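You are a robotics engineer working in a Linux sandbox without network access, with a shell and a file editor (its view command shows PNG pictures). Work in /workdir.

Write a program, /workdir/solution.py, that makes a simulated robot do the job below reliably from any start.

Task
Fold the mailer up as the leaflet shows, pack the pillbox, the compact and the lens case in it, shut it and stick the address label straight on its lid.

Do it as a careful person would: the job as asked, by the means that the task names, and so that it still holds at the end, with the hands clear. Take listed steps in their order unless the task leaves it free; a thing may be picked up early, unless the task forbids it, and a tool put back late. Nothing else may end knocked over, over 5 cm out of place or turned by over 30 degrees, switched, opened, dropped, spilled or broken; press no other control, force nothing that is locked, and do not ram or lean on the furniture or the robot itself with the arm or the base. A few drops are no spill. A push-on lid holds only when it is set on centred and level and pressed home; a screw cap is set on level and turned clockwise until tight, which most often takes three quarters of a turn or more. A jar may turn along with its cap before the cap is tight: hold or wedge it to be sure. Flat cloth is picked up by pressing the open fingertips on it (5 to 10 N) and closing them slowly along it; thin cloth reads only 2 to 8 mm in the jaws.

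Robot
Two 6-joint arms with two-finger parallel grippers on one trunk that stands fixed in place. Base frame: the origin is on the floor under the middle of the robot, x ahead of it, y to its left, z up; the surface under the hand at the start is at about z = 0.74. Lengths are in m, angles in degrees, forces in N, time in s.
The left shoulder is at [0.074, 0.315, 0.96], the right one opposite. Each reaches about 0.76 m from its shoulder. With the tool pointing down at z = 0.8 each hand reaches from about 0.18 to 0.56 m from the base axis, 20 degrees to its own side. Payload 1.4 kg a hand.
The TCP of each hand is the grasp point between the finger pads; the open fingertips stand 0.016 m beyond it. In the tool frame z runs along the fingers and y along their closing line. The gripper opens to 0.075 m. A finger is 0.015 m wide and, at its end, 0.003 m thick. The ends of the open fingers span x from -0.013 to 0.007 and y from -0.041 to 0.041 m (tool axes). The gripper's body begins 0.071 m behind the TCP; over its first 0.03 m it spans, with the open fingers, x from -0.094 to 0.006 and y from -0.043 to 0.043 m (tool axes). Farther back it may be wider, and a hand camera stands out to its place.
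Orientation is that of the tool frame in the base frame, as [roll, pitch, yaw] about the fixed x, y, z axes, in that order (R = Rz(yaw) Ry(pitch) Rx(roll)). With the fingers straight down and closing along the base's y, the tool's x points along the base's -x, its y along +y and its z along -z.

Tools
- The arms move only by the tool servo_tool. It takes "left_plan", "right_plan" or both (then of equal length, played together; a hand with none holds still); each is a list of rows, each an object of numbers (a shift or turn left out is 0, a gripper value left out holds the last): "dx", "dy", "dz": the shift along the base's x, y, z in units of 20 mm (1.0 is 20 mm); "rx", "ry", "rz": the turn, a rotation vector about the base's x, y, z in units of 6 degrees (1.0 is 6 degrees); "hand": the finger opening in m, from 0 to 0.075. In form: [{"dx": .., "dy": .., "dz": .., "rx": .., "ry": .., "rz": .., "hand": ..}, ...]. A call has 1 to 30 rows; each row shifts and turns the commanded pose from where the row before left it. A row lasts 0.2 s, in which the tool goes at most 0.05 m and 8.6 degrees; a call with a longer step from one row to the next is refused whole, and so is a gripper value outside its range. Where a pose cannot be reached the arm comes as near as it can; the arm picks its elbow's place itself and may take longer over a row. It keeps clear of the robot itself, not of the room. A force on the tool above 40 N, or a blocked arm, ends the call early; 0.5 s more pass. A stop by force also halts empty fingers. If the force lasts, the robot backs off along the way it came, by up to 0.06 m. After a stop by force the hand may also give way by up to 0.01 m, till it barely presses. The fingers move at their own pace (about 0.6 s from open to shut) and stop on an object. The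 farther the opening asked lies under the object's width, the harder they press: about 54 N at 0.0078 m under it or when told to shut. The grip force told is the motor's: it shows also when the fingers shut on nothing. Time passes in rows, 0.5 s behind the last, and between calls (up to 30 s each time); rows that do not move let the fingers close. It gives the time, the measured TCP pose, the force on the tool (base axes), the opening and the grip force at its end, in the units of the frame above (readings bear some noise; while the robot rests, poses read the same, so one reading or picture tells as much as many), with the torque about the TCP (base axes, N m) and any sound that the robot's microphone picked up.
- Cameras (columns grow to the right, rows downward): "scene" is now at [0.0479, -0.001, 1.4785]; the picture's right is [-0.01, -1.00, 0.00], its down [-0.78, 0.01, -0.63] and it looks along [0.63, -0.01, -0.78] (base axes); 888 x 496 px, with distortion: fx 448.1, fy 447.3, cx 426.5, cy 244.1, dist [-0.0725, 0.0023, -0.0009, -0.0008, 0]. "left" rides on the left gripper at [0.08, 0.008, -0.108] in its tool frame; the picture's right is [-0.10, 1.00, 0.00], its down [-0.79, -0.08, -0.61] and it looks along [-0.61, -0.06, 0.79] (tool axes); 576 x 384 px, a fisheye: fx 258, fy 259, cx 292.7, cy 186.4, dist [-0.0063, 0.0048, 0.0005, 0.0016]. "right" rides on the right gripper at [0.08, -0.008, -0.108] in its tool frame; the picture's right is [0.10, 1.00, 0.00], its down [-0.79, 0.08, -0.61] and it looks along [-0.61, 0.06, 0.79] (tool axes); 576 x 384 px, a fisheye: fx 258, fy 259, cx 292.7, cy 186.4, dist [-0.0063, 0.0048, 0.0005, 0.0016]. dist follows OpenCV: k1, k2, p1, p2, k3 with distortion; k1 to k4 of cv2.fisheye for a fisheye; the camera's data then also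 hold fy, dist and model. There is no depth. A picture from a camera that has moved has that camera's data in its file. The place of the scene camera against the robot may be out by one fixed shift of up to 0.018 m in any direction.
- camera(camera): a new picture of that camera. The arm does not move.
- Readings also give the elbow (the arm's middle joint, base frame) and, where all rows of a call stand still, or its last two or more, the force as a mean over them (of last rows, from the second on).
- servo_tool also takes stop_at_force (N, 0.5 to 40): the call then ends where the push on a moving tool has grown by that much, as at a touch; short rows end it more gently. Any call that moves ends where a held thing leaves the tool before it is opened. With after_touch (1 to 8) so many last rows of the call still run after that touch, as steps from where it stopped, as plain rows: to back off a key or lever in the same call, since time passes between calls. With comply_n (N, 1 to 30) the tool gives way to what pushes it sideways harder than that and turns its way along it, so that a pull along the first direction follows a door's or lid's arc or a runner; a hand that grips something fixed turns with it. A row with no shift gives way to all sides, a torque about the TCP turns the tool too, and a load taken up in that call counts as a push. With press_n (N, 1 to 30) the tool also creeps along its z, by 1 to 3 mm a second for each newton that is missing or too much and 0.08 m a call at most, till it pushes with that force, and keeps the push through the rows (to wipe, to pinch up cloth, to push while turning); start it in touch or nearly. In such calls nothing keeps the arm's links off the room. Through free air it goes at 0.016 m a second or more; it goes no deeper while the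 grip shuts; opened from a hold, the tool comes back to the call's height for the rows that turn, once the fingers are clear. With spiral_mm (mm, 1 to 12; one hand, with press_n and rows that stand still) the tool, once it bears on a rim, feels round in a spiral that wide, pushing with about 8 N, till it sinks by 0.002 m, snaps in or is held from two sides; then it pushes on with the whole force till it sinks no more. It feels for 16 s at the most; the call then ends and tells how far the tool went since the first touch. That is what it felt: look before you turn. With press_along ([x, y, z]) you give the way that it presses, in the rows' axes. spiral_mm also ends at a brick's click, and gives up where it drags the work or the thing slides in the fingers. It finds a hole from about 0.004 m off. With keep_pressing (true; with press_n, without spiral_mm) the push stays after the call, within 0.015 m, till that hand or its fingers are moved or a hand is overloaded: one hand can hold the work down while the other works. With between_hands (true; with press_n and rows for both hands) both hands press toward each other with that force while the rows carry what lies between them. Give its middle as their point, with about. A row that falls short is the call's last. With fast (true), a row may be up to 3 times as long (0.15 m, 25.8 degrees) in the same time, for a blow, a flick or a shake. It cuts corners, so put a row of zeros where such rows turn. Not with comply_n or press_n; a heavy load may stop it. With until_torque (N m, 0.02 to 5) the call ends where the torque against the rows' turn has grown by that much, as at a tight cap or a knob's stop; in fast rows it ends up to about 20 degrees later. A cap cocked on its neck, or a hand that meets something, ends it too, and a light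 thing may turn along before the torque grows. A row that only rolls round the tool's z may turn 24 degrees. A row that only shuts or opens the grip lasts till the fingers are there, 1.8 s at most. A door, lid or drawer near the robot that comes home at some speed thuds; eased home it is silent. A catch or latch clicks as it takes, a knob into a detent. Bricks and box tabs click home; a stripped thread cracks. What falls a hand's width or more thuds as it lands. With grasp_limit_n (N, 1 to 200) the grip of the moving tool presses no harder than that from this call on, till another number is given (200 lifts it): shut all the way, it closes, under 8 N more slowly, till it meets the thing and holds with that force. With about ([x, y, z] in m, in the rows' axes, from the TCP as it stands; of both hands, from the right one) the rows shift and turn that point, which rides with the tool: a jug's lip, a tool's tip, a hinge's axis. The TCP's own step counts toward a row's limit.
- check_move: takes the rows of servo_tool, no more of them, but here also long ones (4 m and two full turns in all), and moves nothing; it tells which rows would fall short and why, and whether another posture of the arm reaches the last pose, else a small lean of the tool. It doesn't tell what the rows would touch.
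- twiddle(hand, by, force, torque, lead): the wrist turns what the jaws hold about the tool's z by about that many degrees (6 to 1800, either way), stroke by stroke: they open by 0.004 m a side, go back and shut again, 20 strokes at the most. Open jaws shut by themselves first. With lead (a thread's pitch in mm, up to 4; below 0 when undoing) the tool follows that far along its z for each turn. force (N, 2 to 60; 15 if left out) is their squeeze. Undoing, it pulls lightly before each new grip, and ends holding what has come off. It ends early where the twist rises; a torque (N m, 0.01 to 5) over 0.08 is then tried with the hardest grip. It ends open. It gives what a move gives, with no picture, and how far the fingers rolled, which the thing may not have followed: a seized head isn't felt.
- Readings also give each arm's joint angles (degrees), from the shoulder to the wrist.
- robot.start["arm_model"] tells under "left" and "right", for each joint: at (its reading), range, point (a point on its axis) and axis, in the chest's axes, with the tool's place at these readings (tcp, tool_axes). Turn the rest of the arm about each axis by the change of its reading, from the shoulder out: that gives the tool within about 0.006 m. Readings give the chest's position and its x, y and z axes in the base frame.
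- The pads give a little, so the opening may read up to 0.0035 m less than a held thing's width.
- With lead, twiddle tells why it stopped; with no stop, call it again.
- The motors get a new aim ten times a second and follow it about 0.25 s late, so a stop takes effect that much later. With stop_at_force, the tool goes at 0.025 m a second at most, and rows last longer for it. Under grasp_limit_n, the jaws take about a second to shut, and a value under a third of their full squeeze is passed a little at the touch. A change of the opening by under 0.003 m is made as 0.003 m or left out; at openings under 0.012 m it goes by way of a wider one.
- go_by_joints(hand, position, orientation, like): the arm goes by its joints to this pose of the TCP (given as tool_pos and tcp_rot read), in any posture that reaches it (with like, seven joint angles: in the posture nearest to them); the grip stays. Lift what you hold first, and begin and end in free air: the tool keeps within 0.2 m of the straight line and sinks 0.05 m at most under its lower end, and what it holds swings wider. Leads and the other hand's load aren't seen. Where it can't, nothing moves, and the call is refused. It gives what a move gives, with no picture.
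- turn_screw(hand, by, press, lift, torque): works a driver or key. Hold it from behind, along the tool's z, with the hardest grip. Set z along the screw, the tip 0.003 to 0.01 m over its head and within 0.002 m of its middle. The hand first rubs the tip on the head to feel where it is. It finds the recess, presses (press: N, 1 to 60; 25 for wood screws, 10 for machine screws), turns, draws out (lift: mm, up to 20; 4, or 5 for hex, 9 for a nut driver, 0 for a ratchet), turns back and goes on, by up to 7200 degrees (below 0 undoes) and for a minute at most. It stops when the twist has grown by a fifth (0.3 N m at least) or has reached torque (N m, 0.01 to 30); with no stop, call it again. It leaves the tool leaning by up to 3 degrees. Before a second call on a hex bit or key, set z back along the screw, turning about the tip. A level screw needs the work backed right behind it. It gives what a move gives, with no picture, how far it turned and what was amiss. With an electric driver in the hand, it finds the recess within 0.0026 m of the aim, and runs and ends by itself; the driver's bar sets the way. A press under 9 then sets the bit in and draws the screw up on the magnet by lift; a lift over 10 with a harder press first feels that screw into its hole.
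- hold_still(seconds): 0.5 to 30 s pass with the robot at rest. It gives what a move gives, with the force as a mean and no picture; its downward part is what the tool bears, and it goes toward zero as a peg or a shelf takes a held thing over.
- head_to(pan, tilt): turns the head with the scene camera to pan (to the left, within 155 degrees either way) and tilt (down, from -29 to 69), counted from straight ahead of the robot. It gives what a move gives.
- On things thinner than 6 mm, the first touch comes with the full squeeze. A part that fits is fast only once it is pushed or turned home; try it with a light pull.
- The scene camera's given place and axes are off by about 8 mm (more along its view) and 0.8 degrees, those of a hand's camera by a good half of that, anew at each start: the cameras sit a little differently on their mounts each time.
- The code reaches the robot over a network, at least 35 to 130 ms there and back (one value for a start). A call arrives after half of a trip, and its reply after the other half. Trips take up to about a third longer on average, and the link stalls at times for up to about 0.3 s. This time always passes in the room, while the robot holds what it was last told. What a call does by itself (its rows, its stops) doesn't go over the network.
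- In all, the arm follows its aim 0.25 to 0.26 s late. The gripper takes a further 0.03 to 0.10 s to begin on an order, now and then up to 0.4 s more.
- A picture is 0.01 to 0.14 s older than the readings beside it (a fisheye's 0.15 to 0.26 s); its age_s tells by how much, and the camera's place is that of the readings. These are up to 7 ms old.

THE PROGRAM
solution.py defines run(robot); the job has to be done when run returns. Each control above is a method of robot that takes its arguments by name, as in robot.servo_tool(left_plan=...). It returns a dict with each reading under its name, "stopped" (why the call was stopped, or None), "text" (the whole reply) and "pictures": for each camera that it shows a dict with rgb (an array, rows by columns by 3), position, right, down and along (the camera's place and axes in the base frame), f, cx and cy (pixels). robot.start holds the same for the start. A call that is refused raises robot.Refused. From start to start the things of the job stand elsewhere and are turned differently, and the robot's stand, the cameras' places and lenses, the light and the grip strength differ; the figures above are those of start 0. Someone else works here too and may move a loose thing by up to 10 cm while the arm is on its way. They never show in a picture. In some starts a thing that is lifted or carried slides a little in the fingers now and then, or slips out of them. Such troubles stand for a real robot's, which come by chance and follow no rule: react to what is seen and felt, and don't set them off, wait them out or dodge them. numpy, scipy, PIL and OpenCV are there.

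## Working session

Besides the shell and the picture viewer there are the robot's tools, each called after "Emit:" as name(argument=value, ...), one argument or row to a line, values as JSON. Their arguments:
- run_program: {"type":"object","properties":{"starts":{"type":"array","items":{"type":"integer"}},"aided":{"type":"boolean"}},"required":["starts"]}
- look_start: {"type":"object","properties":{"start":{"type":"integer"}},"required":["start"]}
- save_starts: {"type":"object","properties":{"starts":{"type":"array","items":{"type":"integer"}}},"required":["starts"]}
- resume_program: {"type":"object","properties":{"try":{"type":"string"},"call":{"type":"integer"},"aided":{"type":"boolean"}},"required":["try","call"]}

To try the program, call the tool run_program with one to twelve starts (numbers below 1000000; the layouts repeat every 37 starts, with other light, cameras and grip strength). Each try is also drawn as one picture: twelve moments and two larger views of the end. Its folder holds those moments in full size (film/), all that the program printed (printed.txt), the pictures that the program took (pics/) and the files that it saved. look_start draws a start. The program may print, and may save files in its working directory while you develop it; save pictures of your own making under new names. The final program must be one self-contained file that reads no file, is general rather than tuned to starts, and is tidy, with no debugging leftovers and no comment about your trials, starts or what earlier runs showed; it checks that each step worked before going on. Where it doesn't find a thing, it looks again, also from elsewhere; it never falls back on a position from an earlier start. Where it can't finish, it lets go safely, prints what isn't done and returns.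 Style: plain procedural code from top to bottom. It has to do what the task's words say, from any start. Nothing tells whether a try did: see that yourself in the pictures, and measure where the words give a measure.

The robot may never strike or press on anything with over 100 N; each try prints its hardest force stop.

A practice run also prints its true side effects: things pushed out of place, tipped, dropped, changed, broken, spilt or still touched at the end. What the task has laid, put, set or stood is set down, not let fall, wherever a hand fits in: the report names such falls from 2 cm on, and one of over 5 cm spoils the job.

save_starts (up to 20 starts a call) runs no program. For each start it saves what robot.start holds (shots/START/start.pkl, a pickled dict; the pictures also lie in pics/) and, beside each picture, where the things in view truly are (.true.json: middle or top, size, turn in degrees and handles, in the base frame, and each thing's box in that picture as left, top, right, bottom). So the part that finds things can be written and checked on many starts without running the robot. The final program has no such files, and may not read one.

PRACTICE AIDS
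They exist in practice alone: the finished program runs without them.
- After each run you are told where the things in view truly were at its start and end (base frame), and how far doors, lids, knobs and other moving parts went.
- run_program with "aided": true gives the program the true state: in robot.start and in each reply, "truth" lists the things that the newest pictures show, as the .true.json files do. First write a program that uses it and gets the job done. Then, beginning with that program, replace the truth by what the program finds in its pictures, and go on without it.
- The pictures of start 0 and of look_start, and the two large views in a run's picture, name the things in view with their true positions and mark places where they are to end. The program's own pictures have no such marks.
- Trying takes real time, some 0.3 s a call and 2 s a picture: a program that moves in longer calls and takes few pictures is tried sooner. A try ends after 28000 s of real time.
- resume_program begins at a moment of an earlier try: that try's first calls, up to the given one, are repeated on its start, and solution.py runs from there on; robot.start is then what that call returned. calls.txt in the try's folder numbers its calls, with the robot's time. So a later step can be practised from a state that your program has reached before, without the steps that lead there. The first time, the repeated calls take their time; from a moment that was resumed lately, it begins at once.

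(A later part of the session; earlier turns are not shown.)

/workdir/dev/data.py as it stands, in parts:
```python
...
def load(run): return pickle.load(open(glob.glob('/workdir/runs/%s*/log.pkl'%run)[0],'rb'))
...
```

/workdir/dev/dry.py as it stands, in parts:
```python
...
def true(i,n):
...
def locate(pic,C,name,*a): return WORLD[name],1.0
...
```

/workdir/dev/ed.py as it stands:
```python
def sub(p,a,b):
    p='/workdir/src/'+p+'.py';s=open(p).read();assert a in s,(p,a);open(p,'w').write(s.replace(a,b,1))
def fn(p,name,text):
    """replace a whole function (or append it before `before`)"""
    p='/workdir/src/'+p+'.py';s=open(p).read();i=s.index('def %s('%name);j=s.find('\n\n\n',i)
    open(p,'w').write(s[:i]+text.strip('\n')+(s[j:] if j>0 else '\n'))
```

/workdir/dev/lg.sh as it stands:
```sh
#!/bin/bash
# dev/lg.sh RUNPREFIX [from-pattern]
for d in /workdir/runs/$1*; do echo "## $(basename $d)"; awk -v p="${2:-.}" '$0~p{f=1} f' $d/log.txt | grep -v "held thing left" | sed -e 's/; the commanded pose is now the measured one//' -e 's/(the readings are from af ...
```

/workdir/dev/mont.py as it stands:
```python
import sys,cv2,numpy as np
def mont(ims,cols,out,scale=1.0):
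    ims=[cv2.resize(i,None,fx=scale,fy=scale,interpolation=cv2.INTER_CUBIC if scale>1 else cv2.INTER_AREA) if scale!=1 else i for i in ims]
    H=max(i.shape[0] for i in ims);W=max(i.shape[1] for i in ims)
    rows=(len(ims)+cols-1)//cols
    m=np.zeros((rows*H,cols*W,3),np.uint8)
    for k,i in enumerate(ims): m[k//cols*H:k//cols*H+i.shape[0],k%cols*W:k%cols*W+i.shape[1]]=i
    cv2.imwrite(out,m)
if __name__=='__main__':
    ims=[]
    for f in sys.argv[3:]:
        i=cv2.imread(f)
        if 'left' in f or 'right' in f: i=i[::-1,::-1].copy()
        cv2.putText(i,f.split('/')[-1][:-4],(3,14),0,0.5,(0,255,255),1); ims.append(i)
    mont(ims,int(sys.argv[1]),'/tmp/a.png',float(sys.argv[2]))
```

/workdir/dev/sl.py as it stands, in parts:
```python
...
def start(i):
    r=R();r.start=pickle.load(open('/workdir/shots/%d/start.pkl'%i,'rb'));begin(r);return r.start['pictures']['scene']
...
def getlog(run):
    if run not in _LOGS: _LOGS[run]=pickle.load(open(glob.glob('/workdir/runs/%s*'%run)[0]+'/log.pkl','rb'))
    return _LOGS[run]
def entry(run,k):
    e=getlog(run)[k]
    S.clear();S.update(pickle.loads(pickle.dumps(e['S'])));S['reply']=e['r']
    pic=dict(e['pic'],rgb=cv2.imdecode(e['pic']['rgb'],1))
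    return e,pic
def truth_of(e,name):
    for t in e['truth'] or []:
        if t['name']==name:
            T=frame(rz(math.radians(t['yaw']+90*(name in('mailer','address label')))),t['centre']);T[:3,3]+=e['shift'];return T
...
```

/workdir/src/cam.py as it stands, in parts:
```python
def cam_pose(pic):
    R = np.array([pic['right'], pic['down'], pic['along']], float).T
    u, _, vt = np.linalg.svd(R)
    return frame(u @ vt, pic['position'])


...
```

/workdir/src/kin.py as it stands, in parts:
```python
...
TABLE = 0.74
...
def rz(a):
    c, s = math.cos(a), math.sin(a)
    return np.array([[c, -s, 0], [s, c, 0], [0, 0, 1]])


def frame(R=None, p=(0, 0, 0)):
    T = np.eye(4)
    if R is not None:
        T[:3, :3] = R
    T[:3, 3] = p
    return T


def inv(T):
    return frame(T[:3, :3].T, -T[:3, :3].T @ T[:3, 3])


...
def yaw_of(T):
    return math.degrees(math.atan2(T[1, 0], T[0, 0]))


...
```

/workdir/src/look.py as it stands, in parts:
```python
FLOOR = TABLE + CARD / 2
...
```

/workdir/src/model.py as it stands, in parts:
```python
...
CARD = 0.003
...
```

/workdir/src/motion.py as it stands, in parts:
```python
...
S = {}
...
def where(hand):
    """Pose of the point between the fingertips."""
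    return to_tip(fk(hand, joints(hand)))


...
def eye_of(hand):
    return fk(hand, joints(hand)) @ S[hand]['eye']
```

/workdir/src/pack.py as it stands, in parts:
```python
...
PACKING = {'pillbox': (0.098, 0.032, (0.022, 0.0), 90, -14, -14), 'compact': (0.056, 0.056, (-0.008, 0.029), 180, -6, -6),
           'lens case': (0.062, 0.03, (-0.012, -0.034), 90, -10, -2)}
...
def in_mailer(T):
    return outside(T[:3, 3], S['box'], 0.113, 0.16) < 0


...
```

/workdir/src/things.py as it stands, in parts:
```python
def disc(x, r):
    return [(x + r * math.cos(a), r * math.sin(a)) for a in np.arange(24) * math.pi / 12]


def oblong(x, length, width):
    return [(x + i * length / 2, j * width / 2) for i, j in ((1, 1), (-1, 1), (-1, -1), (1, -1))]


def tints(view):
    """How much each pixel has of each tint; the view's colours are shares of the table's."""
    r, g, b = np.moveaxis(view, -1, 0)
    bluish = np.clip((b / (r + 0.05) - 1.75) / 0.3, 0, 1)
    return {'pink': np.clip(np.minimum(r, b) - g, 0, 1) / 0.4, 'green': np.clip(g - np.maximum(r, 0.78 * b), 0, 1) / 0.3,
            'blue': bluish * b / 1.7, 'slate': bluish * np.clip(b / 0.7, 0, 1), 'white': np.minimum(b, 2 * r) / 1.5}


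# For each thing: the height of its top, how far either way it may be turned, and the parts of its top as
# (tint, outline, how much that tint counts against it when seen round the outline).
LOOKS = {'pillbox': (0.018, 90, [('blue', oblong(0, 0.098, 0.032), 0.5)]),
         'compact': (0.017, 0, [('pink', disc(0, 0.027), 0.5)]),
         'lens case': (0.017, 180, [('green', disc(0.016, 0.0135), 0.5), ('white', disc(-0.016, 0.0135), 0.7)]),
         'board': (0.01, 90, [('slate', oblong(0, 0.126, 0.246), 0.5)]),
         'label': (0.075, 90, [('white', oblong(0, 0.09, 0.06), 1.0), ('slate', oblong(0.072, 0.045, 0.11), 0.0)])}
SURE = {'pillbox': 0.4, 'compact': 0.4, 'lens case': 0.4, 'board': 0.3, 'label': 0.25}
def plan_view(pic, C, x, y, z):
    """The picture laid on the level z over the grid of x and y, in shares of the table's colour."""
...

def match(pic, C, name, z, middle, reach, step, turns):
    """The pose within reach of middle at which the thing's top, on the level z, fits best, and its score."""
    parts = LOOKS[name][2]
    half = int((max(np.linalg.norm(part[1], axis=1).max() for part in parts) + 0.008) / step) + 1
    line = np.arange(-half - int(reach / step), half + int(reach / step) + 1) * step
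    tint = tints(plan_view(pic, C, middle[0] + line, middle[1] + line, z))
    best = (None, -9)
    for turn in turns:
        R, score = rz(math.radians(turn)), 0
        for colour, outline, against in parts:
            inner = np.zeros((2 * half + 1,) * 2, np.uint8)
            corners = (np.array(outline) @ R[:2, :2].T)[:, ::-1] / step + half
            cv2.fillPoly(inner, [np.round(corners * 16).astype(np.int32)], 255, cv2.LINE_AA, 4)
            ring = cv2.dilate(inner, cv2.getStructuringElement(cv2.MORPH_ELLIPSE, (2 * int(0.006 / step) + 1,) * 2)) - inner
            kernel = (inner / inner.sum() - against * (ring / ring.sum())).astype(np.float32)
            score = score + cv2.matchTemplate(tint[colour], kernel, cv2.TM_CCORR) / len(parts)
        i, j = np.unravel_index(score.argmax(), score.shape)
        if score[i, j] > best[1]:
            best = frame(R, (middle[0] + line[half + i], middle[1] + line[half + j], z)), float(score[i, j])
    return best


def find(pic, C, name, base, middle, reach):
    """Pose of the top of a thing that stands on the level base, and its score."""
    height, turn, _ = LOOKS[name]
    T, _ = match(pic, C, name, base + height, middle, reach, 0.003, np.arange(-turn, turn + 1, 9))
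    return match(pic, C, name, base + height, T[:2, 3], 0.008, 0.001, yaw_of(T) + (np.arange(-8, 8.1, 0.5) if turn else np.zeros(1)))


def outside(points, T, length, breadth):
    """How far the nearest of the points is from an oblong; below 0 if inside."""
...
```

View /tmp/a.png

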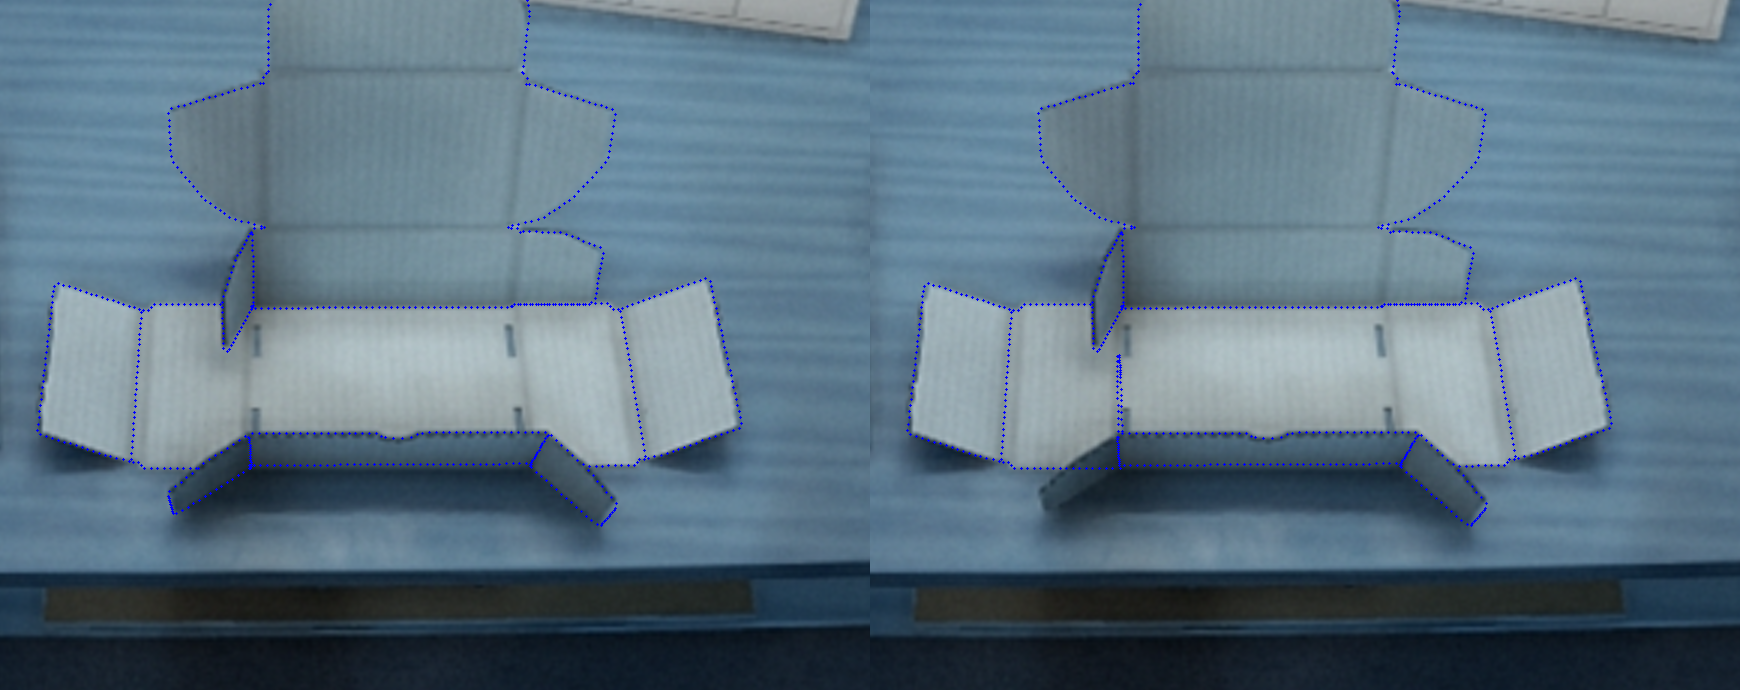

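```bash
cd /workdir && ls runs | tail -8; cat > /tmp/t.py <<'EOF'
exec(open('/workdir/dev/sl.py').read())
ims=[]
for run in ('078_start39','080_start38','080_start42','080_start43','080_start48'):
    L=getlog(run)
    for k,e in enumerate(L):
        if e['cam']=='left' and e['tag']=='' and 'pillbox' in e['S']:
            e,pic=entry(run,k)
            T=truth_of(e,'pillbox')
            if T is None or np.linalg.norm(T[:2,3]-S['pillbox'][:2,3])>0.03: continue
            line=np.arange(-80,81)*0.001
            v=plan_view(pic,eye_of('left'),T[0,3]+line,T[1,3]+line,S['pillbox'][2,3])
            t=tints(v)
            r,g,b=np.moveaxis(v,-1,0)
            print(run,k,T[:3,3]*1000,yaw_of(T))
            im=np.clip(v[...,::-1]*110,0,255).astype(np.uint8)
            ims+=[np.hstack([im,cv2.cvtColor(np.clip(t['blue']*200,0,255).astype(np.uint8),8),cv2.cvtColor(np.clip(b/(r+.05)*70,0,255).astype(np.uint8),8)])]
mont(ims,3,'/tmp/a.png',1.2)
EOF
python3 /tmp/t.py
```

```text
076_start39
077_start39
078_start39
079_start0
080_start38
080_start42
080_start43
080_start48
078_start39 26 [622.4 498.7 759. ] 12.0
078_start39 33 [481.4   7.7 752. ] -93.0
078_start39 40 [485.4   6.7 752. ] -97.0
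080_start38 68 [578.5 261.7 759. ] -82.0
080_start42 66 [541.6 233.9 759. ] -146.0
080_start42 71 [547.6 225.9 759. ] -165.0
080_start42 76 [547.6 225.9 759. ] -165.0
080_start43 55 [461.  537.5 759. ] -14.0
080_start43 60 [461.  537.5 759. ] -14.0
080_start43 65 [461.  537.5 759. ] -14.0
080_start48 84 [507.7 373.4 759. ] 117.0
```

View /tmp/a.png

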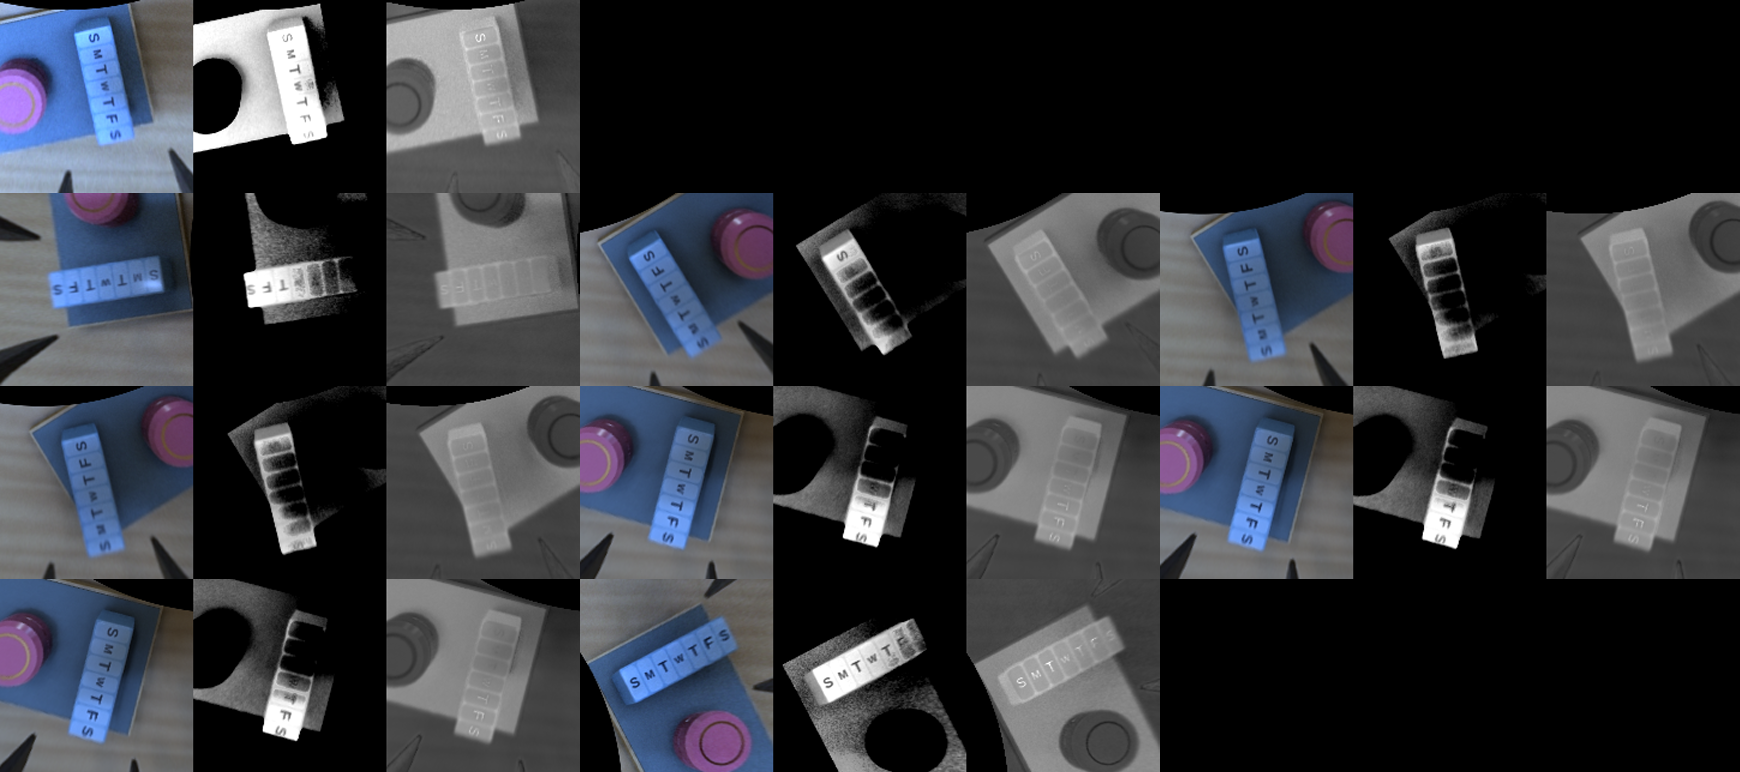

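```bash
cd /workdir && dev/lg.sh 078_start39 'packing the pillbox' 150 | grep -v ' look ' | head -50; cat > /tmp/t.py <<'EOF'
exec(open('/workdir/dev/sl.py').read())
ims=[]
for run,k in (('078_start39',30),('078_start39',37),('078_start39',44),('080_start38',71),('080_start42',79),('080_start48',87)):
    e,pic=entry(run,k)
    if e['cam']!='scene': print(run,k,'not scene');continue
    line=np.arange(-100,101)*0.001
    B=S['box']
    v=plan_view(pic,S['scene'],B[0,3]+line,B[1,3]+line,FLOOR+0.019)
    t=tints(v)
    r,g,b=np.moveaxis(v,-1,0)
    T=truth_of(e,'pillbox');i,j=((T[:2,3]-B[:2,3])*1000+100).astype(int)
    print(run,k,'pill',np.median(v[i-10:i+10,j-30:j+30],(0,1)).round(2).tolist(),'floor',[np.median(v[a:a+10,c:c+10],(0,1)).round(2).tolist() for a,c in((60,100),(90,50),(90,145))])
    im=np.clip(v[...,::-1]*110,0,255).astype(np.uint8)
    g8=lambda a:cv2.cvtColor(np.clip(a,0,255).astype(np.uint8),8)
    ims+=[np.hstack([im,g8(t['blue']*200),g8(b/(r+.05)*70),g8(t['pink']*200),g8(t['green']*200),g8(t['white']*200)])[::-1]]
mont(ims,1,'/tmp/a.png',1)
EOF
python3 /tmp/t.py
```

```text
## 078_start39
418/790 ===== packing the pillbox 05:54:08
421/791 spot board 0.71 [637. 422. 750.] 11 
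421/791 spot pillbox 0.97 [614. 506. 768.] 12 err [-8.4  7.3] 0
421/791 spot compact 0.80 [631. 425. 767.] 0 err [-7.4  4.3] -12
421/791 spot lens case 0.96 [652. 348. 767.] -166 err [-2.4  6.3] 2
425/798 hover pillbox 1.14 [-2. -2.  0.] -0.0
432/808 gripped pillbox 0.0316 26 True
442/824   pic 28 left held |
449/839   pic 29 scene  | box 453 6 -2 tilt 0
450/839 spot board 0.69 [636. 422. 750.] 11 
450/839 spot pillbox 0.69 [476.   7. 758.] -94 err [-5.4 -0.7] -1
450/839 spot compact 0.80 [631. 425. 767.] 0 err [-7.4  4.3] -12
450/839 spot lens case 0.96 [652. 348. 767.] -166 err [-2.4  6.3] 2
450/839 packed pillbox [24.3 -2.1] -93.05 out -21.4
451/841 ===== packing the compact 05:55:13
454/842 spot board 0.69 [636. 422. 750.] 11 
454/842 spot compact 0.80 [631. 425. 767.] 0 err [-7.4  4.3] -12
454/842 spot lens case 0.96 [652. 348. 767.] -166 err [-2.4  6.3] 2
458/850 hover compact 0.45 [1. 3. 0.] 0.0
465/859 gripped compact 0.0541 26 True
474/873   pic 35 left held |
482/883 spot board 0.82 [636. 422. 750.] 11 
482/883 spot compact 0.61 [445.  36. 757.] 0 err [-0.4 -1.7] -11
482/883 spot lens case 0.96 [652. 348. 767.] -166 err [-2.4  6.3] 2
482/883 packed compact [-7.4 26.4] 1.0499999999999996 out -14.6
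483/886 ===== packing the lens case 05:56:07
486/887 spot board 0.82 [636. 422. 750.] 11 
486/887 spot lens case 0.96 [652. 348. 767.] -166 err [-2.4  6.3] 2
488/892 hover lens case 0.60 [2. 1. 0.] -2.0
495/902 gripped lens case 0.0292 32 True
504/916   pic 42 left held |
511/927   pic 43 scene  | box 451 6 -2 tilt 0
512/927 spot board 0.87 [636. 422. 750.] 11 
512/927 spot lens case 0.86 [443. -22. 757.] 82 err [ 6.6 -2.7] -6
512/927 packed lens case [ -9.6 -31.6] 83.65 out -10.5
513/929 ===== folding the left wing in 05:56:59
513/929 REACH right [ 17.8  55.2  20.5  90.3 -37.9 -65.7] [511.8 -70.2 989.2]
513/929 TROUBLE a place is out of the right hand's reach
514/929   pic 45 scene trouble |
525/941 REACH right [ 17.8  58.6  13.8  94.  -38.  -65.8] [512.  -70.1 989.2]
525/941 TROUBLE a place is out of the right hand's reach
526/941   pic 47 scene trouble |
537/955 REACH right [ 17.8  57.4  16.2  92.7 -38.  -65.7] [511.9 -70.2 989.2]
537/955 TROUBLE a place is out of the right hand's reach
538/955   pic 49 scene trouble |
549/968   pic 50 scene end |
549/968 END 05:57:35
078_start39 30 pill [0.6299999952316284, 0.8799999952316284, 1.350000023841858] floor [[1.0499999523162842, 1.2400000095367432, 1.5499999523162842], [0.9200000166893005, 1.1399999856948853, 1.4900000095367432], [0.9599999785423279, 1.159999966621399, 1.5099999904632568]]
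078_start39 37 pill [0.5699999928474426, 0.8100000023841858, 1.2100000381469727] floor [[0.6100000143051147, 0.6499999761581421, 0.7200000286102295], [0.9100000262260437, 1.1200000047683716, 1.4800000190734863], [1.149999976158142, 0.8600000143051147, 1.350000023841858]]
078_start39 44 pill [0.5699999928474426, 0.8100000023841858, 1.2100000381469727] floor [[0.36000001430511475, 0.3100000023841858, 0.4099999964237213], [1.1699999570846558, 1.4600000381469727, 2.069999933242798], [1.149999976158142, 0.8700000047683716, 1.340000033378601]]
080_start38 71 pill [0.5699999928474426, 0.800000011920929, 1.1399999856948853] floor [[0.8600000143051147, 0.9200000166893005, 0.9800000190734863], [0.949999988079071, 1.1699999570846558, 1.4900000095367432], [0.9399999976158142, 1.1299999952316284, 1.4299999475479126]]
080_start42 79 pill [0.550000011920929, 0.7799999713897705, 1.100000023841858] floor [[0.8399999737739563, 0.9100000262260437, 0.9800000190734863], [0.9800000190734863, 1.2300000190734863, 1.600000023841858], [0.9800000190734863, 1.2200000286102295, 1.5700000524520874]]
080_start48 87 pill [0.4699999988079071, 0.6600000262260437, 0.9100000262260437] floor [[0.9100000262260437, 1.1100000143051147, 1.3799999952316284], [0.800000011920929, 0.9700000286102295, 1.2200000286102295], [0.75, 0.8999999761581421, 1.1100000143051147]]
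```

View /tmp/a.png

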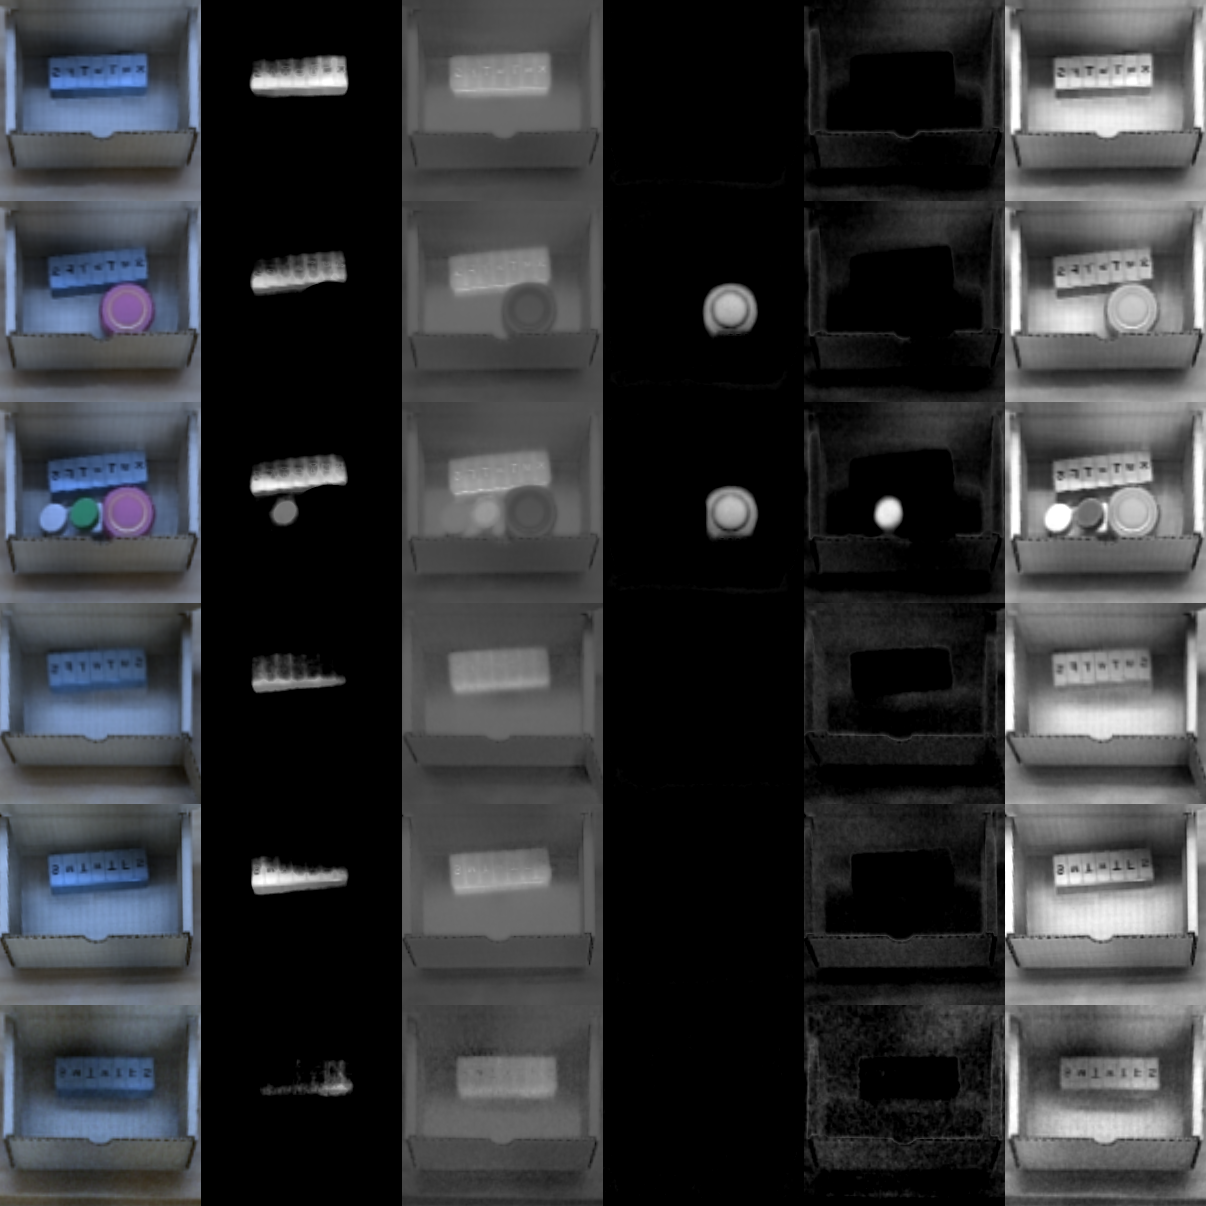

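```bash
cd /workdir && cp -r src src_080 && python3 - <<'EOF'
exec(open('/workdir/dev/ed.py').read())
fn('things','tints','''def tints(view):
    """How much each pixel has of each tint; the view's colours are shares of the table's."""
    r, g, b = np.moveaxis(view, -1, 0) + 0.05
    return {'pink': np.clip((np.minimum(r, b) / g - 1) / 0.6, 0, 1), 'green': np.clip((g / np.maximum(r, 0.78 * b) - 1) / 0.4, 0, 1),
            'blue': np.clip(np.log(b) + 3 * np.log(b / r), 0, 3.5), 'white': np.minimum(b, 2 * r) / 1.5,
            'slate': np.clip((b / r - 1.75) / 0.3, 0, 1) * np.clip(b / 0.7, 0, 1)}
''')
print(open('/workdir/dev/ed.py').read())
EOF
ls shots | wc -l; python3 -c "
import json;print(json.load(open('/workdir/shots/3/pics/000_scene.true.json')))" | head -c 1500
```

```text
def sub(p,a,b):
    p='/workdir/src/'+p+'.py';s=open(p).read();assert a in s,(p,a);open(p,'w').write(s.replace(a,b,1))
def fn(p,name,text):
    """replace a whole function (or append it before `before`)"""
    p='/workdir/src/'+p+'.py';s=open(p).read();i=s.index('def %s('%name);j=s.find('\n\n\n',i)
    open(p,'w').write(s[:i]+text.strip('\n')+(s[j:] if j>0 else '\n'))

37
{'time_s': 0.0, 'things': [{'name': 'mailer', 'centre': [0.438, 0.052, 0.741], 'size': [0.176, 0.113, 0.003], 'yaw': -97.0, 'tilt': 0, 'foot_top_z': [0.74, 0.743], 'box': [291, 206, 387, 273]}, {'name': 'pillbox', 'centre': [0.44, 0.349, 0.759], 'size': [0.098, 0.032, 0.018], 'yaw': 78.0, 'tilt': 0, 'foot_top_z': [0.75, 0.768], 'box': [151, 264, 209, 288]}, {'name': 'mailer inside', 'top': [0.442, 0.051, 0.743], 'size': [0.132, 0.086], 'yaw': -97.0}, {'name': 'compact', 'centre': [0.518, 0.333, 0.758], 'size': [0.056, 0.056, 0.017], 'yaw': 78.0, 'tilt': 0, 'foot_top_z': [0.75, 0.767], 'box': [172, 224, 203, 253]}, {'name': 'lens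 case', 'centre': [0.596, 0.316, 0.758], 'size': [0.062, 0.03, 0.017], 'yaw': 78.0, 'tilt': 0, 'foot_top_z': [0.75, 0.767], 'box': [177, 194, 211, 212]}, {'name': 'address label', 'centre': [0.429, -0.335, 0.815], 'size': [0.06, 0.09, 0.0], 'yaw': -115.0, 'tilt': 0, 'foot_top_z': [0.814, 0.816], 'box': [515, 150, 548, 192]}, {'name': 'label feeder', 'centre': [0.464, -0.35, 0.777], 'size': [0.12, 0.118, 0.075], 'yaw': -115.0, 'tilt': 0, 'foot_top_z': [0.74, 0.815], 'box': [495, 130, 564, 200]}, {'name': 'mailer right inner wall', 'centre': [0.416, -0.136, 0.741], 'handles': [[0.413, -0.159, 0.741]], 'moves': 'turns', 'axis': [-0.99, 0.12, 0.0], 'pivot': [0.419, -0.105, 0.741], 'now': 0.0, 'shut_open': [90.0, 0.0], 'box': [414, 198, 454, 250]}, {'name': 'mailer right wall top', 'centre': [0.42, -0.102, 0.741], 'moves': 'turns', 'axis': [-0.99, 0.12, 0.0
```

```bash
cd /workdir && python3 - <<'EOF'
exec(open('/workdir/dev/ed.py').read())
sub('things','''# For each thing: the height of its top, how far either way it may be turned, and the parts of its top as
# (tint, outline, how much that tint counts against it when seen round the outline).
LOOKS = {'pillbox': (0.018, 90, [('blue', oblong(0, 0.098, 0.032), 0.5)]),
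         'compact': (0.017, 0, [('pink', disc(0, 0.027), 0.5)]),
         'lens case': (0.017, 180, [('green', disc(0.016, 0.0135), 0.5), ('white', disc(-0.016, 0.0135), 0.7)]),
         'board': (0.01, 90, [('slate', oblong(0, 0.126, 0.246), 0.5)]),
         'label': (0.075, 90, [('white', oblong(0, 0.09, 0.06), 1.0), ('slate', oblong(0.072, 0.045, 0.11), 0.0)])}''',
'''# For each thing: the height of its top, how far either way it may be turned, and the parts of its top as (tint,
# outline, how far down the tint goes, how much that tint counts against the part when seen round it).
LOOKS = {'pillbox': (0.018, 90, [('blue', oblong(0, 0.098, 0.032), 0.018, 1.0)]),
         'compact': (0.017, 0, [('pink', disc(0, 0.027), 0.015, 1.0)]),
         'lens case': (0.017, 180, [('green', disc(0.016, 0.0135), 0.009, 1.0), ('white', disc(-0.016, 0.0135), 0.012, 0.5)]),
         'board': (0.01, 90, [('slate', oblong(0, 0.126, 0.246), 0, 0.5)]),
         'label': (0.075, 90, [('white', oblong(0, 0.09, 0.06), 0, 1.0), ('slate', oblong(0.072, 0.045, 0.11), 0, 0.0)])}''')
fn('things','match','''def match(pic, C, name, z, middle, reach, step, turns):
    """The pose within reach of middle at which the thing's top, on the level z, fits best, and its score."""
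    parts = LOOKS[name][2]
    half = int((max(np.linalg.norm(part[1], axis=1).max() for part in parts) + 0.03) / step)
    line = np.arange(-half - int(reach / step), half + int(reach / step) + 1) * step
    tint = tints(plan_view(pic, C, middle[0] + line, middle[1] + line, z))
    slant = np.clip((C[:2, 3] - middle) / (C[2, 3] - z), -1, 1)
    cells = np.moveaxis(np.mgrid[-half:half + 1, -half:half + 1], 0, -1)

    def area(points):
        corners = cv2.convexHull(np.round((points[:, ::-1] / step + half) * 16).astype(np.int32))
        return cv2.fillPoly(np.zeros(cells.shape[:2], np.uint8), [corners], 255, cv2.LINE_AA, 4)

    def mean(colour, mask):
        return cv2.matchTemplate(tint[colour], (mask / mask.sum()).astype(np.float32), cv2.TM_CCORR)

    best = (None, -9)
    for turn in turns:
        R, score = rz(math.radians(turn)), 1
        for colour, outline, depth, against in parts:
            top = np.array(outline) @ R[:2, :2].T
            whole = area(np.r_[top, top + depth * slant])
            ring = cv2.dilate(whole, cv2.getStructuringElement(cv2.MORPH_ELLIPSE, (2 * round(0.006 / step) + 1,) * 2)) - whole
            beside = np.maximum(*(mean(colour, ring * (side * cells @ R[:2, 1] > 0)) for side in (1, -1)))
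            score = score * np.maximum(mean(colour, area(top)) - against * beside, 0) ** (1 / len(parts))
        i, j = np.unravel_index(score.argmax(), score.shape)
        if score[i, j] > best[1]:
            best = frame(R, (middle[0] + line[half + i], middle[1] + line[half + j], z)), float(score[i, j])
    return best
''')
EOF
cat > dev/tthings.py <<'EOF'
exec(open('/workdir/dev/sl.py').read())
from multiprocessing import Pool
TN={'label':'address label','board':'lost property board'}
def one(i):
    pic=start(i);C=cam_pose(pic);out={}
    tr={t['name']:t for t in json.load(open('/workdir/shots/%d/pics/000_scene.true.json'%i))['things']}
    for name in ('board','label','pillbox','compact','lens case'):
        t0=time.time()
        T,sc=locate(pic,C,name,(0.46,0.22 if name in PACKING else 0.38*(1 if name=='board' else -1)),0.4 if name in PACKING else 0.3)
        S[name]=T;dt=time.time()-t0
        t=tr.get(TN.get(name,name)) or (tr.get('compact') if name=='board' else None)
        if t is None: out[name]=(sc,np.nan,np.nan,np.nan,dt);continue
        err=np.linalg.norm(T[:2,3]-t['centre'][:2])*1000;ye=(yaw_of(T)-t['yaw']+45)%90-45
        p2=dict(pic,rgb=pic['rgb'].copy());x0,y0,x1,y1=t['box'];m=np.zeros(p2['rgb'].shape[:2],np.uint8);m[max(y0-2,0):y1+3,max(x0-2,0):x1+3]=1
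        false=np.nan
        if name in PACKING:
            p2['rgb']=cv2.inpaint(p2['rgb'],m,3,cv2.INPAINT_TELEA)
            F,false=locate(p2,C,name,(0.46,0.22),0.4)
        out[name]=(sc,false,err,ye,dt)
    return out
if __name__=='__main__':
    R_=Pool(4).map(one,range(37))
    for name in R_[0]:
        a=np.array([r[name] for r in R_])
        print(name,'score',np.sort(a[:,0])[[0,1,2,18,36]].round(2).tolist(),'false',np.sort(a[:,1])[[18,34,35,36]].round(2).tolist(),'err',np.sort(a[:,2])[[18,33,34,35,36]].round(0),'t %.1f'%a[:,4].mean(),'worst',np.argsort(a[:,0])[:3],np.argsort(-a[:,2])[:3], 'yaw',np.sort(abs(a[:,3]))[[18,35,36]])
EOF
nproc; python3 dev/tthings.py
```

```text
2multiprocessing.pool.RemoteTraceback: 
"""
Traceback (most recent call last):
  File "/workdir/dev/tthings.py", line 14, in one
    p2=dict(pic,rgb=pic['rgb'].copy());x0,y0,x1,y1=t['box'];m=np.zeros(p2['rgb'].shape[:2],np.uint8);m[max(y0-2,0):y1+3,max(x0-2,0):x1+3]=1
                                                   ~^^^^^^^
KeyError: 'box'
"""

The above exception was the direct cause of the following exception:

Traceback (most recent call last):
  File "/workdir/dev/tthings.py", line 22, in <module>
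    R_=Pool(4).map(one,range(37))
KeyError: 'box'
```

```bash
cd /workdir && sed -i "s/x0,y0,x1,y1=t\['box'\]/x0,y0,x1,y1=t.get('box',[0,0,1,1])/; s/Pool(4)/Pool(2)/" dev/tthings.py && python3 dev/tthings.py
cat > dev/tlog.py <<'EOF'
# item finding on logged pictures
exec(open('/workdir/dev/sl.py').read())
for run in sys.argv[1:]:
    L=getlog(run);last={}
    for k,e in enumerate(L):
        if 'pillbox' not in e['S'] or e['tag'] not in('','end') or e['cam']=='right': continue
        e,pic=entry(run,k);o=[]
        for name in PACKING:
            G=truth_of(e,name)
            if G is None: continue
            key=(e['cam'],name);
            if key in last and np.allclose(last[key],G,atol=1e-4): continue
            last[key]=G
            if e['cam']=='scene': T,sc=locate(pic,S['scene'],name,(0.46,0.22),0.4)
            else:
                if np.linalg.norm(where('left')[:2,3]-G[:2,3])>0.07: continue
                T,sc=locate(pic,eye_of('left'),name,G[:2,3]+(0.008,-0.008),0.03)
            o.append('%s %.2f %s %.0f%s'%(name,sc,(T-G)[:2,3]*1000,(yaw_of(inv(G)@T)+90)%180-90 if name!='compact' else 0,' IN' if in_mailer(G) else ''))
        if o: print(run,k,e['cam'],' | '.join(o))
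EOF
python3 dev/tlog.py 078_start39 080_start38 080_start42 080_start43 080_start48
```

```text
board score [0.11, 0.17, 0.35, 0.68, 0.76] false [nan, nan, nan, nan] err [13. 33. 36. 38. nan] t 0.5 worst [ 7 17  1] [12  2 24] yaw [1.  6.5 nan]
label score [0.01, 0.02, 0.03, 0.36, 0.68] false [nan, nan, nan, nan] err [ 16. 284. 285. 293. 345.] t 0.8 worst [18 17  8] [27 17  8] yaw [ 2.  42.  42.5]
pillbox score [0.81, 0.97, 0.98, 1.25, 1.85] false [1.01, 1.27, 1.32, 1.36] err [ 25. 103. 133. 150. 410.] t 0.3 worst [ 3 33 11] [ 3  1 24] yaw [ 2.5 19.5 22.5]
compact score [0.01, 0.01, 0.09, 0.73, 0.8] false [0.02, 0.03, 0.04, nan] err [ 16.  37.  37. 321.  nan] t 0.1 worst [17  7  1] [ 7 24 12] yaw [19. 45. nan]
lens case score [0.28, 0.32, 0.34, 0.95, 1.04] false [0.32, 0.36, 0.36, 0.37] err [ 15.  35. 363. 367. 558.] t 0.6 worst [ 1 25 16] [25  1 16] yaw [ 2.  33.  34.5]
078_start39 26 left pillbox 1.35 [21. -2.] 80
078_start39 27 scene pillbox 0.72 [-132.4  535.3] -52 IN | compact 0.02 [-425.4 -413.7] 0 | lens case 0.33 [ 213.6 -260.7] -20
078_start39 29 scene pillbox 1.11 [-1.4  0.3] -1 IN
078_start39 34 scene compact 0.22 [36.6  4.3] 0 IN
078_start39 36 scene pillbox 1.28 [0.6 1.3] -2 IN | compact 0.46 [ 1.6 -0.7] 0 IN
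078_start39 41 scene lens case 0.32 [344.6  77.3] -79 IN
078_start39 43 scene compact 0.44 [ 1.6 -0.7] 0 IN | lens case 0.86 [ 7.6 -2.7] -8 IN
080_start38 68 left pillbox 1.36 [-5.  9.] -0
080_start38 69 scene pillbox 0.94 [-18.5 272.3] -57 IN | compact 0.02 [ 52.5 332.3] 0 | lens case 0.33 [253.5 111.3] 10
080_start38 71 scene pillbox 1.24 [-3.5  0.3] 0 IN
080_start42 66 left pillbox 1.10 [ 7. -8.] 6
080_start42 68 scene pillbox 1.30 [ 9.4 -0.9] -2 | compact 0.72 [ 8.4 -1.9] 0 | lens case 0.96 [11.4 -0.9] 0
080_start42 71 left pillbox 1.29 [10. -2.] -1
080_start42 77 scene pillbox 1.69 [ 44.4 255.1] 26 IN | compact 0.02 [-291.6 -302.9] 0
080_start42 79 scene pillbox 1.14 [-330.6  521.1] 4 IN
080_start43 55 left pillbox 1.37 [ 25. -19.] 80
080_start43 57 scene pillbox 1.24 [-6.   5.5] -6 | compact 0.82 [3.  2.5] 0 | lens case 0.95 [3.  2.5] -0
080_start48 84 left pillbox 1.60 [-13.   0.] 1
080_start48 85 scene pillbox 0.99 [-141.7  543.6] -54 IN | compact 0.01 [-318.7  204.6] 0 | lens case 0.35 [ 214.3 -531.4] 56
080_start48 87 scene pillbox 1.13 [-1.7 -0.4] 1 IN
```

```bash
cd /workdir && python3 - <<'EOF'
exec(open('/workdir/dev/ed.py').read())
fn('things','tints','''def tints(view):
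    """How much each pixel has of each tint; the view's colours are shares of the table's."""
    r, g, b = np.moveaxis(view, -1, 0) + 0.03
    return {'pink': np.clip((np.minimum(r, b) / g - 1) / 0.6, 0, 1), 'green': np.clip((g / np.maximum(r, 0.78 * b) - 1.03) / 0.4, 0, 1),
            'blue': np.clip((b / r - 1.45) / 0.45, 0, 1) * b / 1.7, 'white': np.minimum(b, 2 * r) / 1.5,
            'slate': np.clip((b / r - 1.7) / 0.3, 0, 1) * np.clip(b / 0.7, 0, 1)}
''')
sub('things','''            ring = cv2.dilate(whole, cv2.getStructuringElement(cv2.MORPH_ELLIPSE, (2 * round(0.006 / step) + 1,) * 2)) - whole
            beside = np.maximum(*(mean(colour, ring * (side * cells @ R[:2, 1] > 0)) for side in (1, -1)))
''','''            beside = np.maximum(*(mean(colour, area(np.r_[whole, whole + side * R[:2, 1]]) - area(whole)) for side in (0.006, -0.006)))
''')
sub('things','''            whole = area(np.r_[top, top + depth * slant])
''','''            whole = np.r_[top, top + depth * slant]
''')
sub('things','''        return cv2.fillPoly(np.zeros(cells.shape[:2], np.uint8), [corners], 255, cv2.LINE_AA, 4)''',
'''        return cv2.fillPoly(np.zeros((2 * half + 1,) * 2, np.uint8), [corners], 255, cv2.LINE_AA, 4).astype(np.float32)''')
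sub('things','''    cells = np.moveaxis(np.mgrid[-half:half + 1, -half:half + 1], 0, -1)
''','')
sub('things','(mask / mask.sum()).astype(np.float32)','mask / mask.sum()')
EOF
python3 dev/tthings.py;python3 dev/tlog.py 078_start39 080_start38 080_start42 080_start43 080_start48
```

```text
board score [0.15, 0.21, 0.38, 0.73, 0.84] false [nan, nan, nan, nan] err [14. 33. 38. 41. nan] t 0.4 worst [ 7 17  1] [ 2 12 22] yaw [ 2. 11. nan]
label score [0.08, 0.11, 0.12, 0.59, 0.85] false [nan, nan, nan, nan] err [ 17. 265. 292. 307. 309.] t 0.6 worst [18 27 17] [17 27 18] yaw [ 1.  42.5 43.5]
pillbox score [0.45, 0.45, 0.49, 0.66, 0.84] false [0.4, 0.53, 0.54, 0.55] err [ 16.  35.  41.  82. 116.] t 0.2 worst [23 33  1] [ 1 23 12] yaw [ 1.  18.5 19.5]
compact score [0.01, 0.02, 0.09, 0.73, 0.8] false [0.02, 0.04, 0.04, nan] err [ 16.  36.  49. 321.  nan] t 0.0 worst [17  7  1] [ 7 12 24] yaw [19. 45. nan]
lens case score [0.26, 0.31, 0.33, 0.93, 1.03] false [0.29, 0.34, 0.34, 0.34] err [ 15.  35. 371. 478. 559.] t 0.5 worst [ 1 16 25] [25 16  1] yaw [ 2.  43.  43.5]
078_start39 26 left pillbox 0.49 [ 23. -39.] -85
078_start39 27 scene pillbox 0.21 [386.6  35.3] -74 IN | compact 0.02 [-440.4 -250.7] 0 | lens case 0.26 [ 213.6 -259.7] -24
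078_start39 29 scene pillbox 0.57 [-1.4  0.3] 1 IN
078_start39 34 scene compact 0.19 [34.6  4.3] 0 IN
078_start39 36 scene pillbox 0.57 [-0.4  0.3] -0 IN | compact 0.46 [ 1.6 -0.7] 0 IN
078_start39 41 scene lens case 0.23 [440.6 222.3] -28 IN
078_start39 43 scene compact 0.45 [ 2.6 -0.7] 0 IN | lens case 0.83 [ 7.6 -3.7] -7 IN
080_start38 68 left pillbox 0.57 [-7. 11.] 1
080_start38 69 scene pillbox 0.45 [216.5  88.3] -37 IN | compact 0.01 [-371.5  255.3] 0 | lens case 0.25 [ 448.5 -414.7] -34
080_start38 71 scene pillbox 0.58 [-2.5  1.3] 1 IN
080_start42 66 left pillbox 0.42 [ -5. -17.] 10
080_start42 68 scene pillbox 0.80 [ 8.4 -1.9] -2 | compact 0.73 [ 9.4 -1.9] 0 | lens case 0.93 [11.4 -0.9] 0
080_start42 71 left pillbox 0.52 [ 7. -3.] 1
080_start42 77 scene pillbox 0.73 [ 42.4 257.1] 28 IN | compact 0.02 [-297.6 -324.9] 0
080_start42 79 scene pillbox 0.34 [-18.6 338.1] 35 IN
080_start43 55 left pillbox 0.39 [ 19. -19.] 88
080_start43 57 scene pillbox 0.61 [5.  4.5] 0 | compact 0.83 [3.  2.5] 0 | lens case 0.94 [3.  2.5] -2
080_start48 84 left pillbox 0.55 [-12.  -1.] 3
080_start48 85 scene pillbox 0.46 [252.3 139.6] -28 IN | compact 0.01 [-321.7  198.6] 0 | lens case 0.32 [ 213.3 -530.4] 54
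080_start48 87 scene pillbox 0.47 [-0.7 -0.4] 1 IN
```

```bash
cd /workdir && python3 - <<'EOF'
exec(open('/workdir/dev/ed.py').read())
fn('things','tints','''def tints(view):
    """How much each pixel has of each tint; the view's colours are shares of the table's."""
    r, g, b = np.moveaxis(view, -1, 0) + 0.03
    bluish = np.clip((b / r - 1.4) / 0.2, 0, 1)
    return {'pink': np.clip((np.minimum(r, b) / g - 1) / 0.6, 0, 1), 'green': np.clip((g / np.maximum(r, 0.78 * b) - 1.03) / 0.4, 0, 1),
            'blue': bluish * cv2.medianBlur(b, 5) / 1.7 + 0.65 * (1 - bluish), 'white': np.minimum(b, 2 * r) / 1.5,
            'slate': np.clip((b / r - 1.65) / 0.3, 0, 1) * np.clip(b / 0.7, 0, 1)}
''')
sub('things',"""         'compact': (0.017, 0,""","""         'packed pillbox': (0.018, 90, [('slate', oblong(0, 0.098, 0.032), 0.018, 1.0)]),
         'compact': (0.017, 0,""")
s=open('/workdir/dev/tlog.py').read()
s=s.replace("""            if e['cam']=='scene': T,sc=locate(pic,S['scene'],name,(0.46,0.22),0.4)
""","""            if e['cam']=='scene':
                T,sc=locate(pic,S['scene'],name,(0.46,0.22),0.4)
                T2,sc2=find(pic,S['scene'],'packed pillbox' if name=='pillbox' else name,TABLE+CARD,S['box'][:2,3],0.06)
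                if in_mailer(G): T,sc,sc2=T2,sc2,sc
                o.append('(%.2f)'%sc2)
""")
open('/workdir/dev/tlog.py','w').write(s)
EOF
python3 dev/tthings.py;python3 dev/tlog.py 078_start39 080_start38 080_start42 080_start43 080_start48
```

```text
board score [0.16, 0.23, 0.4, 0.75, 0.85] false [nan, nan, nan, nan] err [15. 33. 37. 41. nan] t 0.4 worst [ 7 17  1] [ 2 12 22] yaw [ 1.5 11.   nan]
label score [0.14, 0.16, 0.18, 0.69, 0.93] false [nan, nan, nan, nan] err [ 16. 272. 292. 309. 310.] t 0.7 worst [18 27 17] [27 17 18] yaw [ 1.  42.5 43.5]
pillbox score [0.2, 0.22, 0.29, 0.62, 0.81] false [0.25, 0.37, 0.38, 0.43] err [ 15.  34.  38. 426. 505.] t 0.2 worst [ 1  7 23] [23  1 12] yaw [ 0.5  9.5 26. ]
compact score [0.01, 0.02, 0.09, 0.73, 0.8] false [0.02, 0.04, 0.04, nan] err [ 16.  36.  49. 321.  nan] t 0.0 worst [17  7  1] [ 7 12 24] yaw [19. 45. nan]
lens case score [0.26, 0.31, 0.33, 0.93, 1.03] false [0.29, 0.34, 0.34, 0.34] err [ 15.  35. 371. 478. 559.] t 0.5 worst [ 1 16 25] [25 16  1] yaw [ 2.  43.  43.5]
078_start39 26 left pillbox 0.36 [-5. -6.] 22
078_start39 27 scene (0.32) | pillbox 0.19 [ 45.2 -37.4] 75 IN | (0.00) | compact 0.02 [-440.4 -250.7] 0 | (0.14) | lens case 0.26 [ 213.6 -259.7] -24
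078_start39 29 scene (0.29) | pillbox 0.93 [-0.8 -1.4] 0 IN
078_start39 34 scene (0.19) | compact 0.19 [35.3  3.8] 0 IN
078_start39 36 scene (0.29) | pillbox 0.90 [-0.7 -0.2] 1 IN | (0.46) | compact 0.47 [ 0.3 -1.2] 0 IN
078_start39 41 scene (0.23) | lens case 0.21 [67.5 61.8] -74 IN
078_start39 43 scene (0.45) | compact 0.45 [ 0.5 -1.2] 0 IN | (0.83) | lens case 0.83 [ 6.5 -3.2] -6 IN
080_start38 68 left pillbox 0.50 [-6.  6.] -0
080_start38 69 scene (0.43) | pillbox 0.10 [15.5 25.8] -52 IN | (0.00) | compact 0.01 [-371.5  255.3] 0 | (0.15) | lens case 0.25 [ 448.5 -414.7] -34
080_start38 71 scene (0.37) | pillbox 0.79 [-4.5  1.8] 3 IN
080_start42 66 left pillbox 0.28 [ 8. -1.] -3
080_start42 68 scene (0.00) | pillbox 0.76 [ 6.4 -2.9] -1 | (0.00) | compact 0.73 [ 9.4 -1.9] 0 | (0.16) | lens case 0.93 [11.4 -0.9] 0
080_start42 71 left pillbox 0.23 [ 8. -2.] -1
080_start42 77 scene (0.47) | pillbox 0.15 [33.5 39.3] 84 IN | (0.00) | compact 0.02 [-297.6 -324.9] 0
080_start42 79 scene (0.34) | pillbox 0.80 [-4.5 -0.7] 2 IN
080_start43 55 left pillbox 0.38 [4. 3.] -2
080_start43 57 scene (0.00) | pillbox 0.55 [6.  4.5] 0 | (0.00) | compact 0.83 [3.  2.5] 0 | (0.20) | lens case 0.94 [3.  2.5] -2
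080_start48 84 left pillbox 0.48 [-12.  -1.] 1
080_start48 85 scene (0.46) | pillbox 0.16 [22.2 34. ] -51 IN | (0.01) | compact 0.01 [-321.7  198.6] 0 | (0.18) | lens case 0.32 [ 213.3 -530.4] 54
080_start48 87 scene (0.28) | pillbox 0.66 [-3.8 -1. ] 0 IN
```

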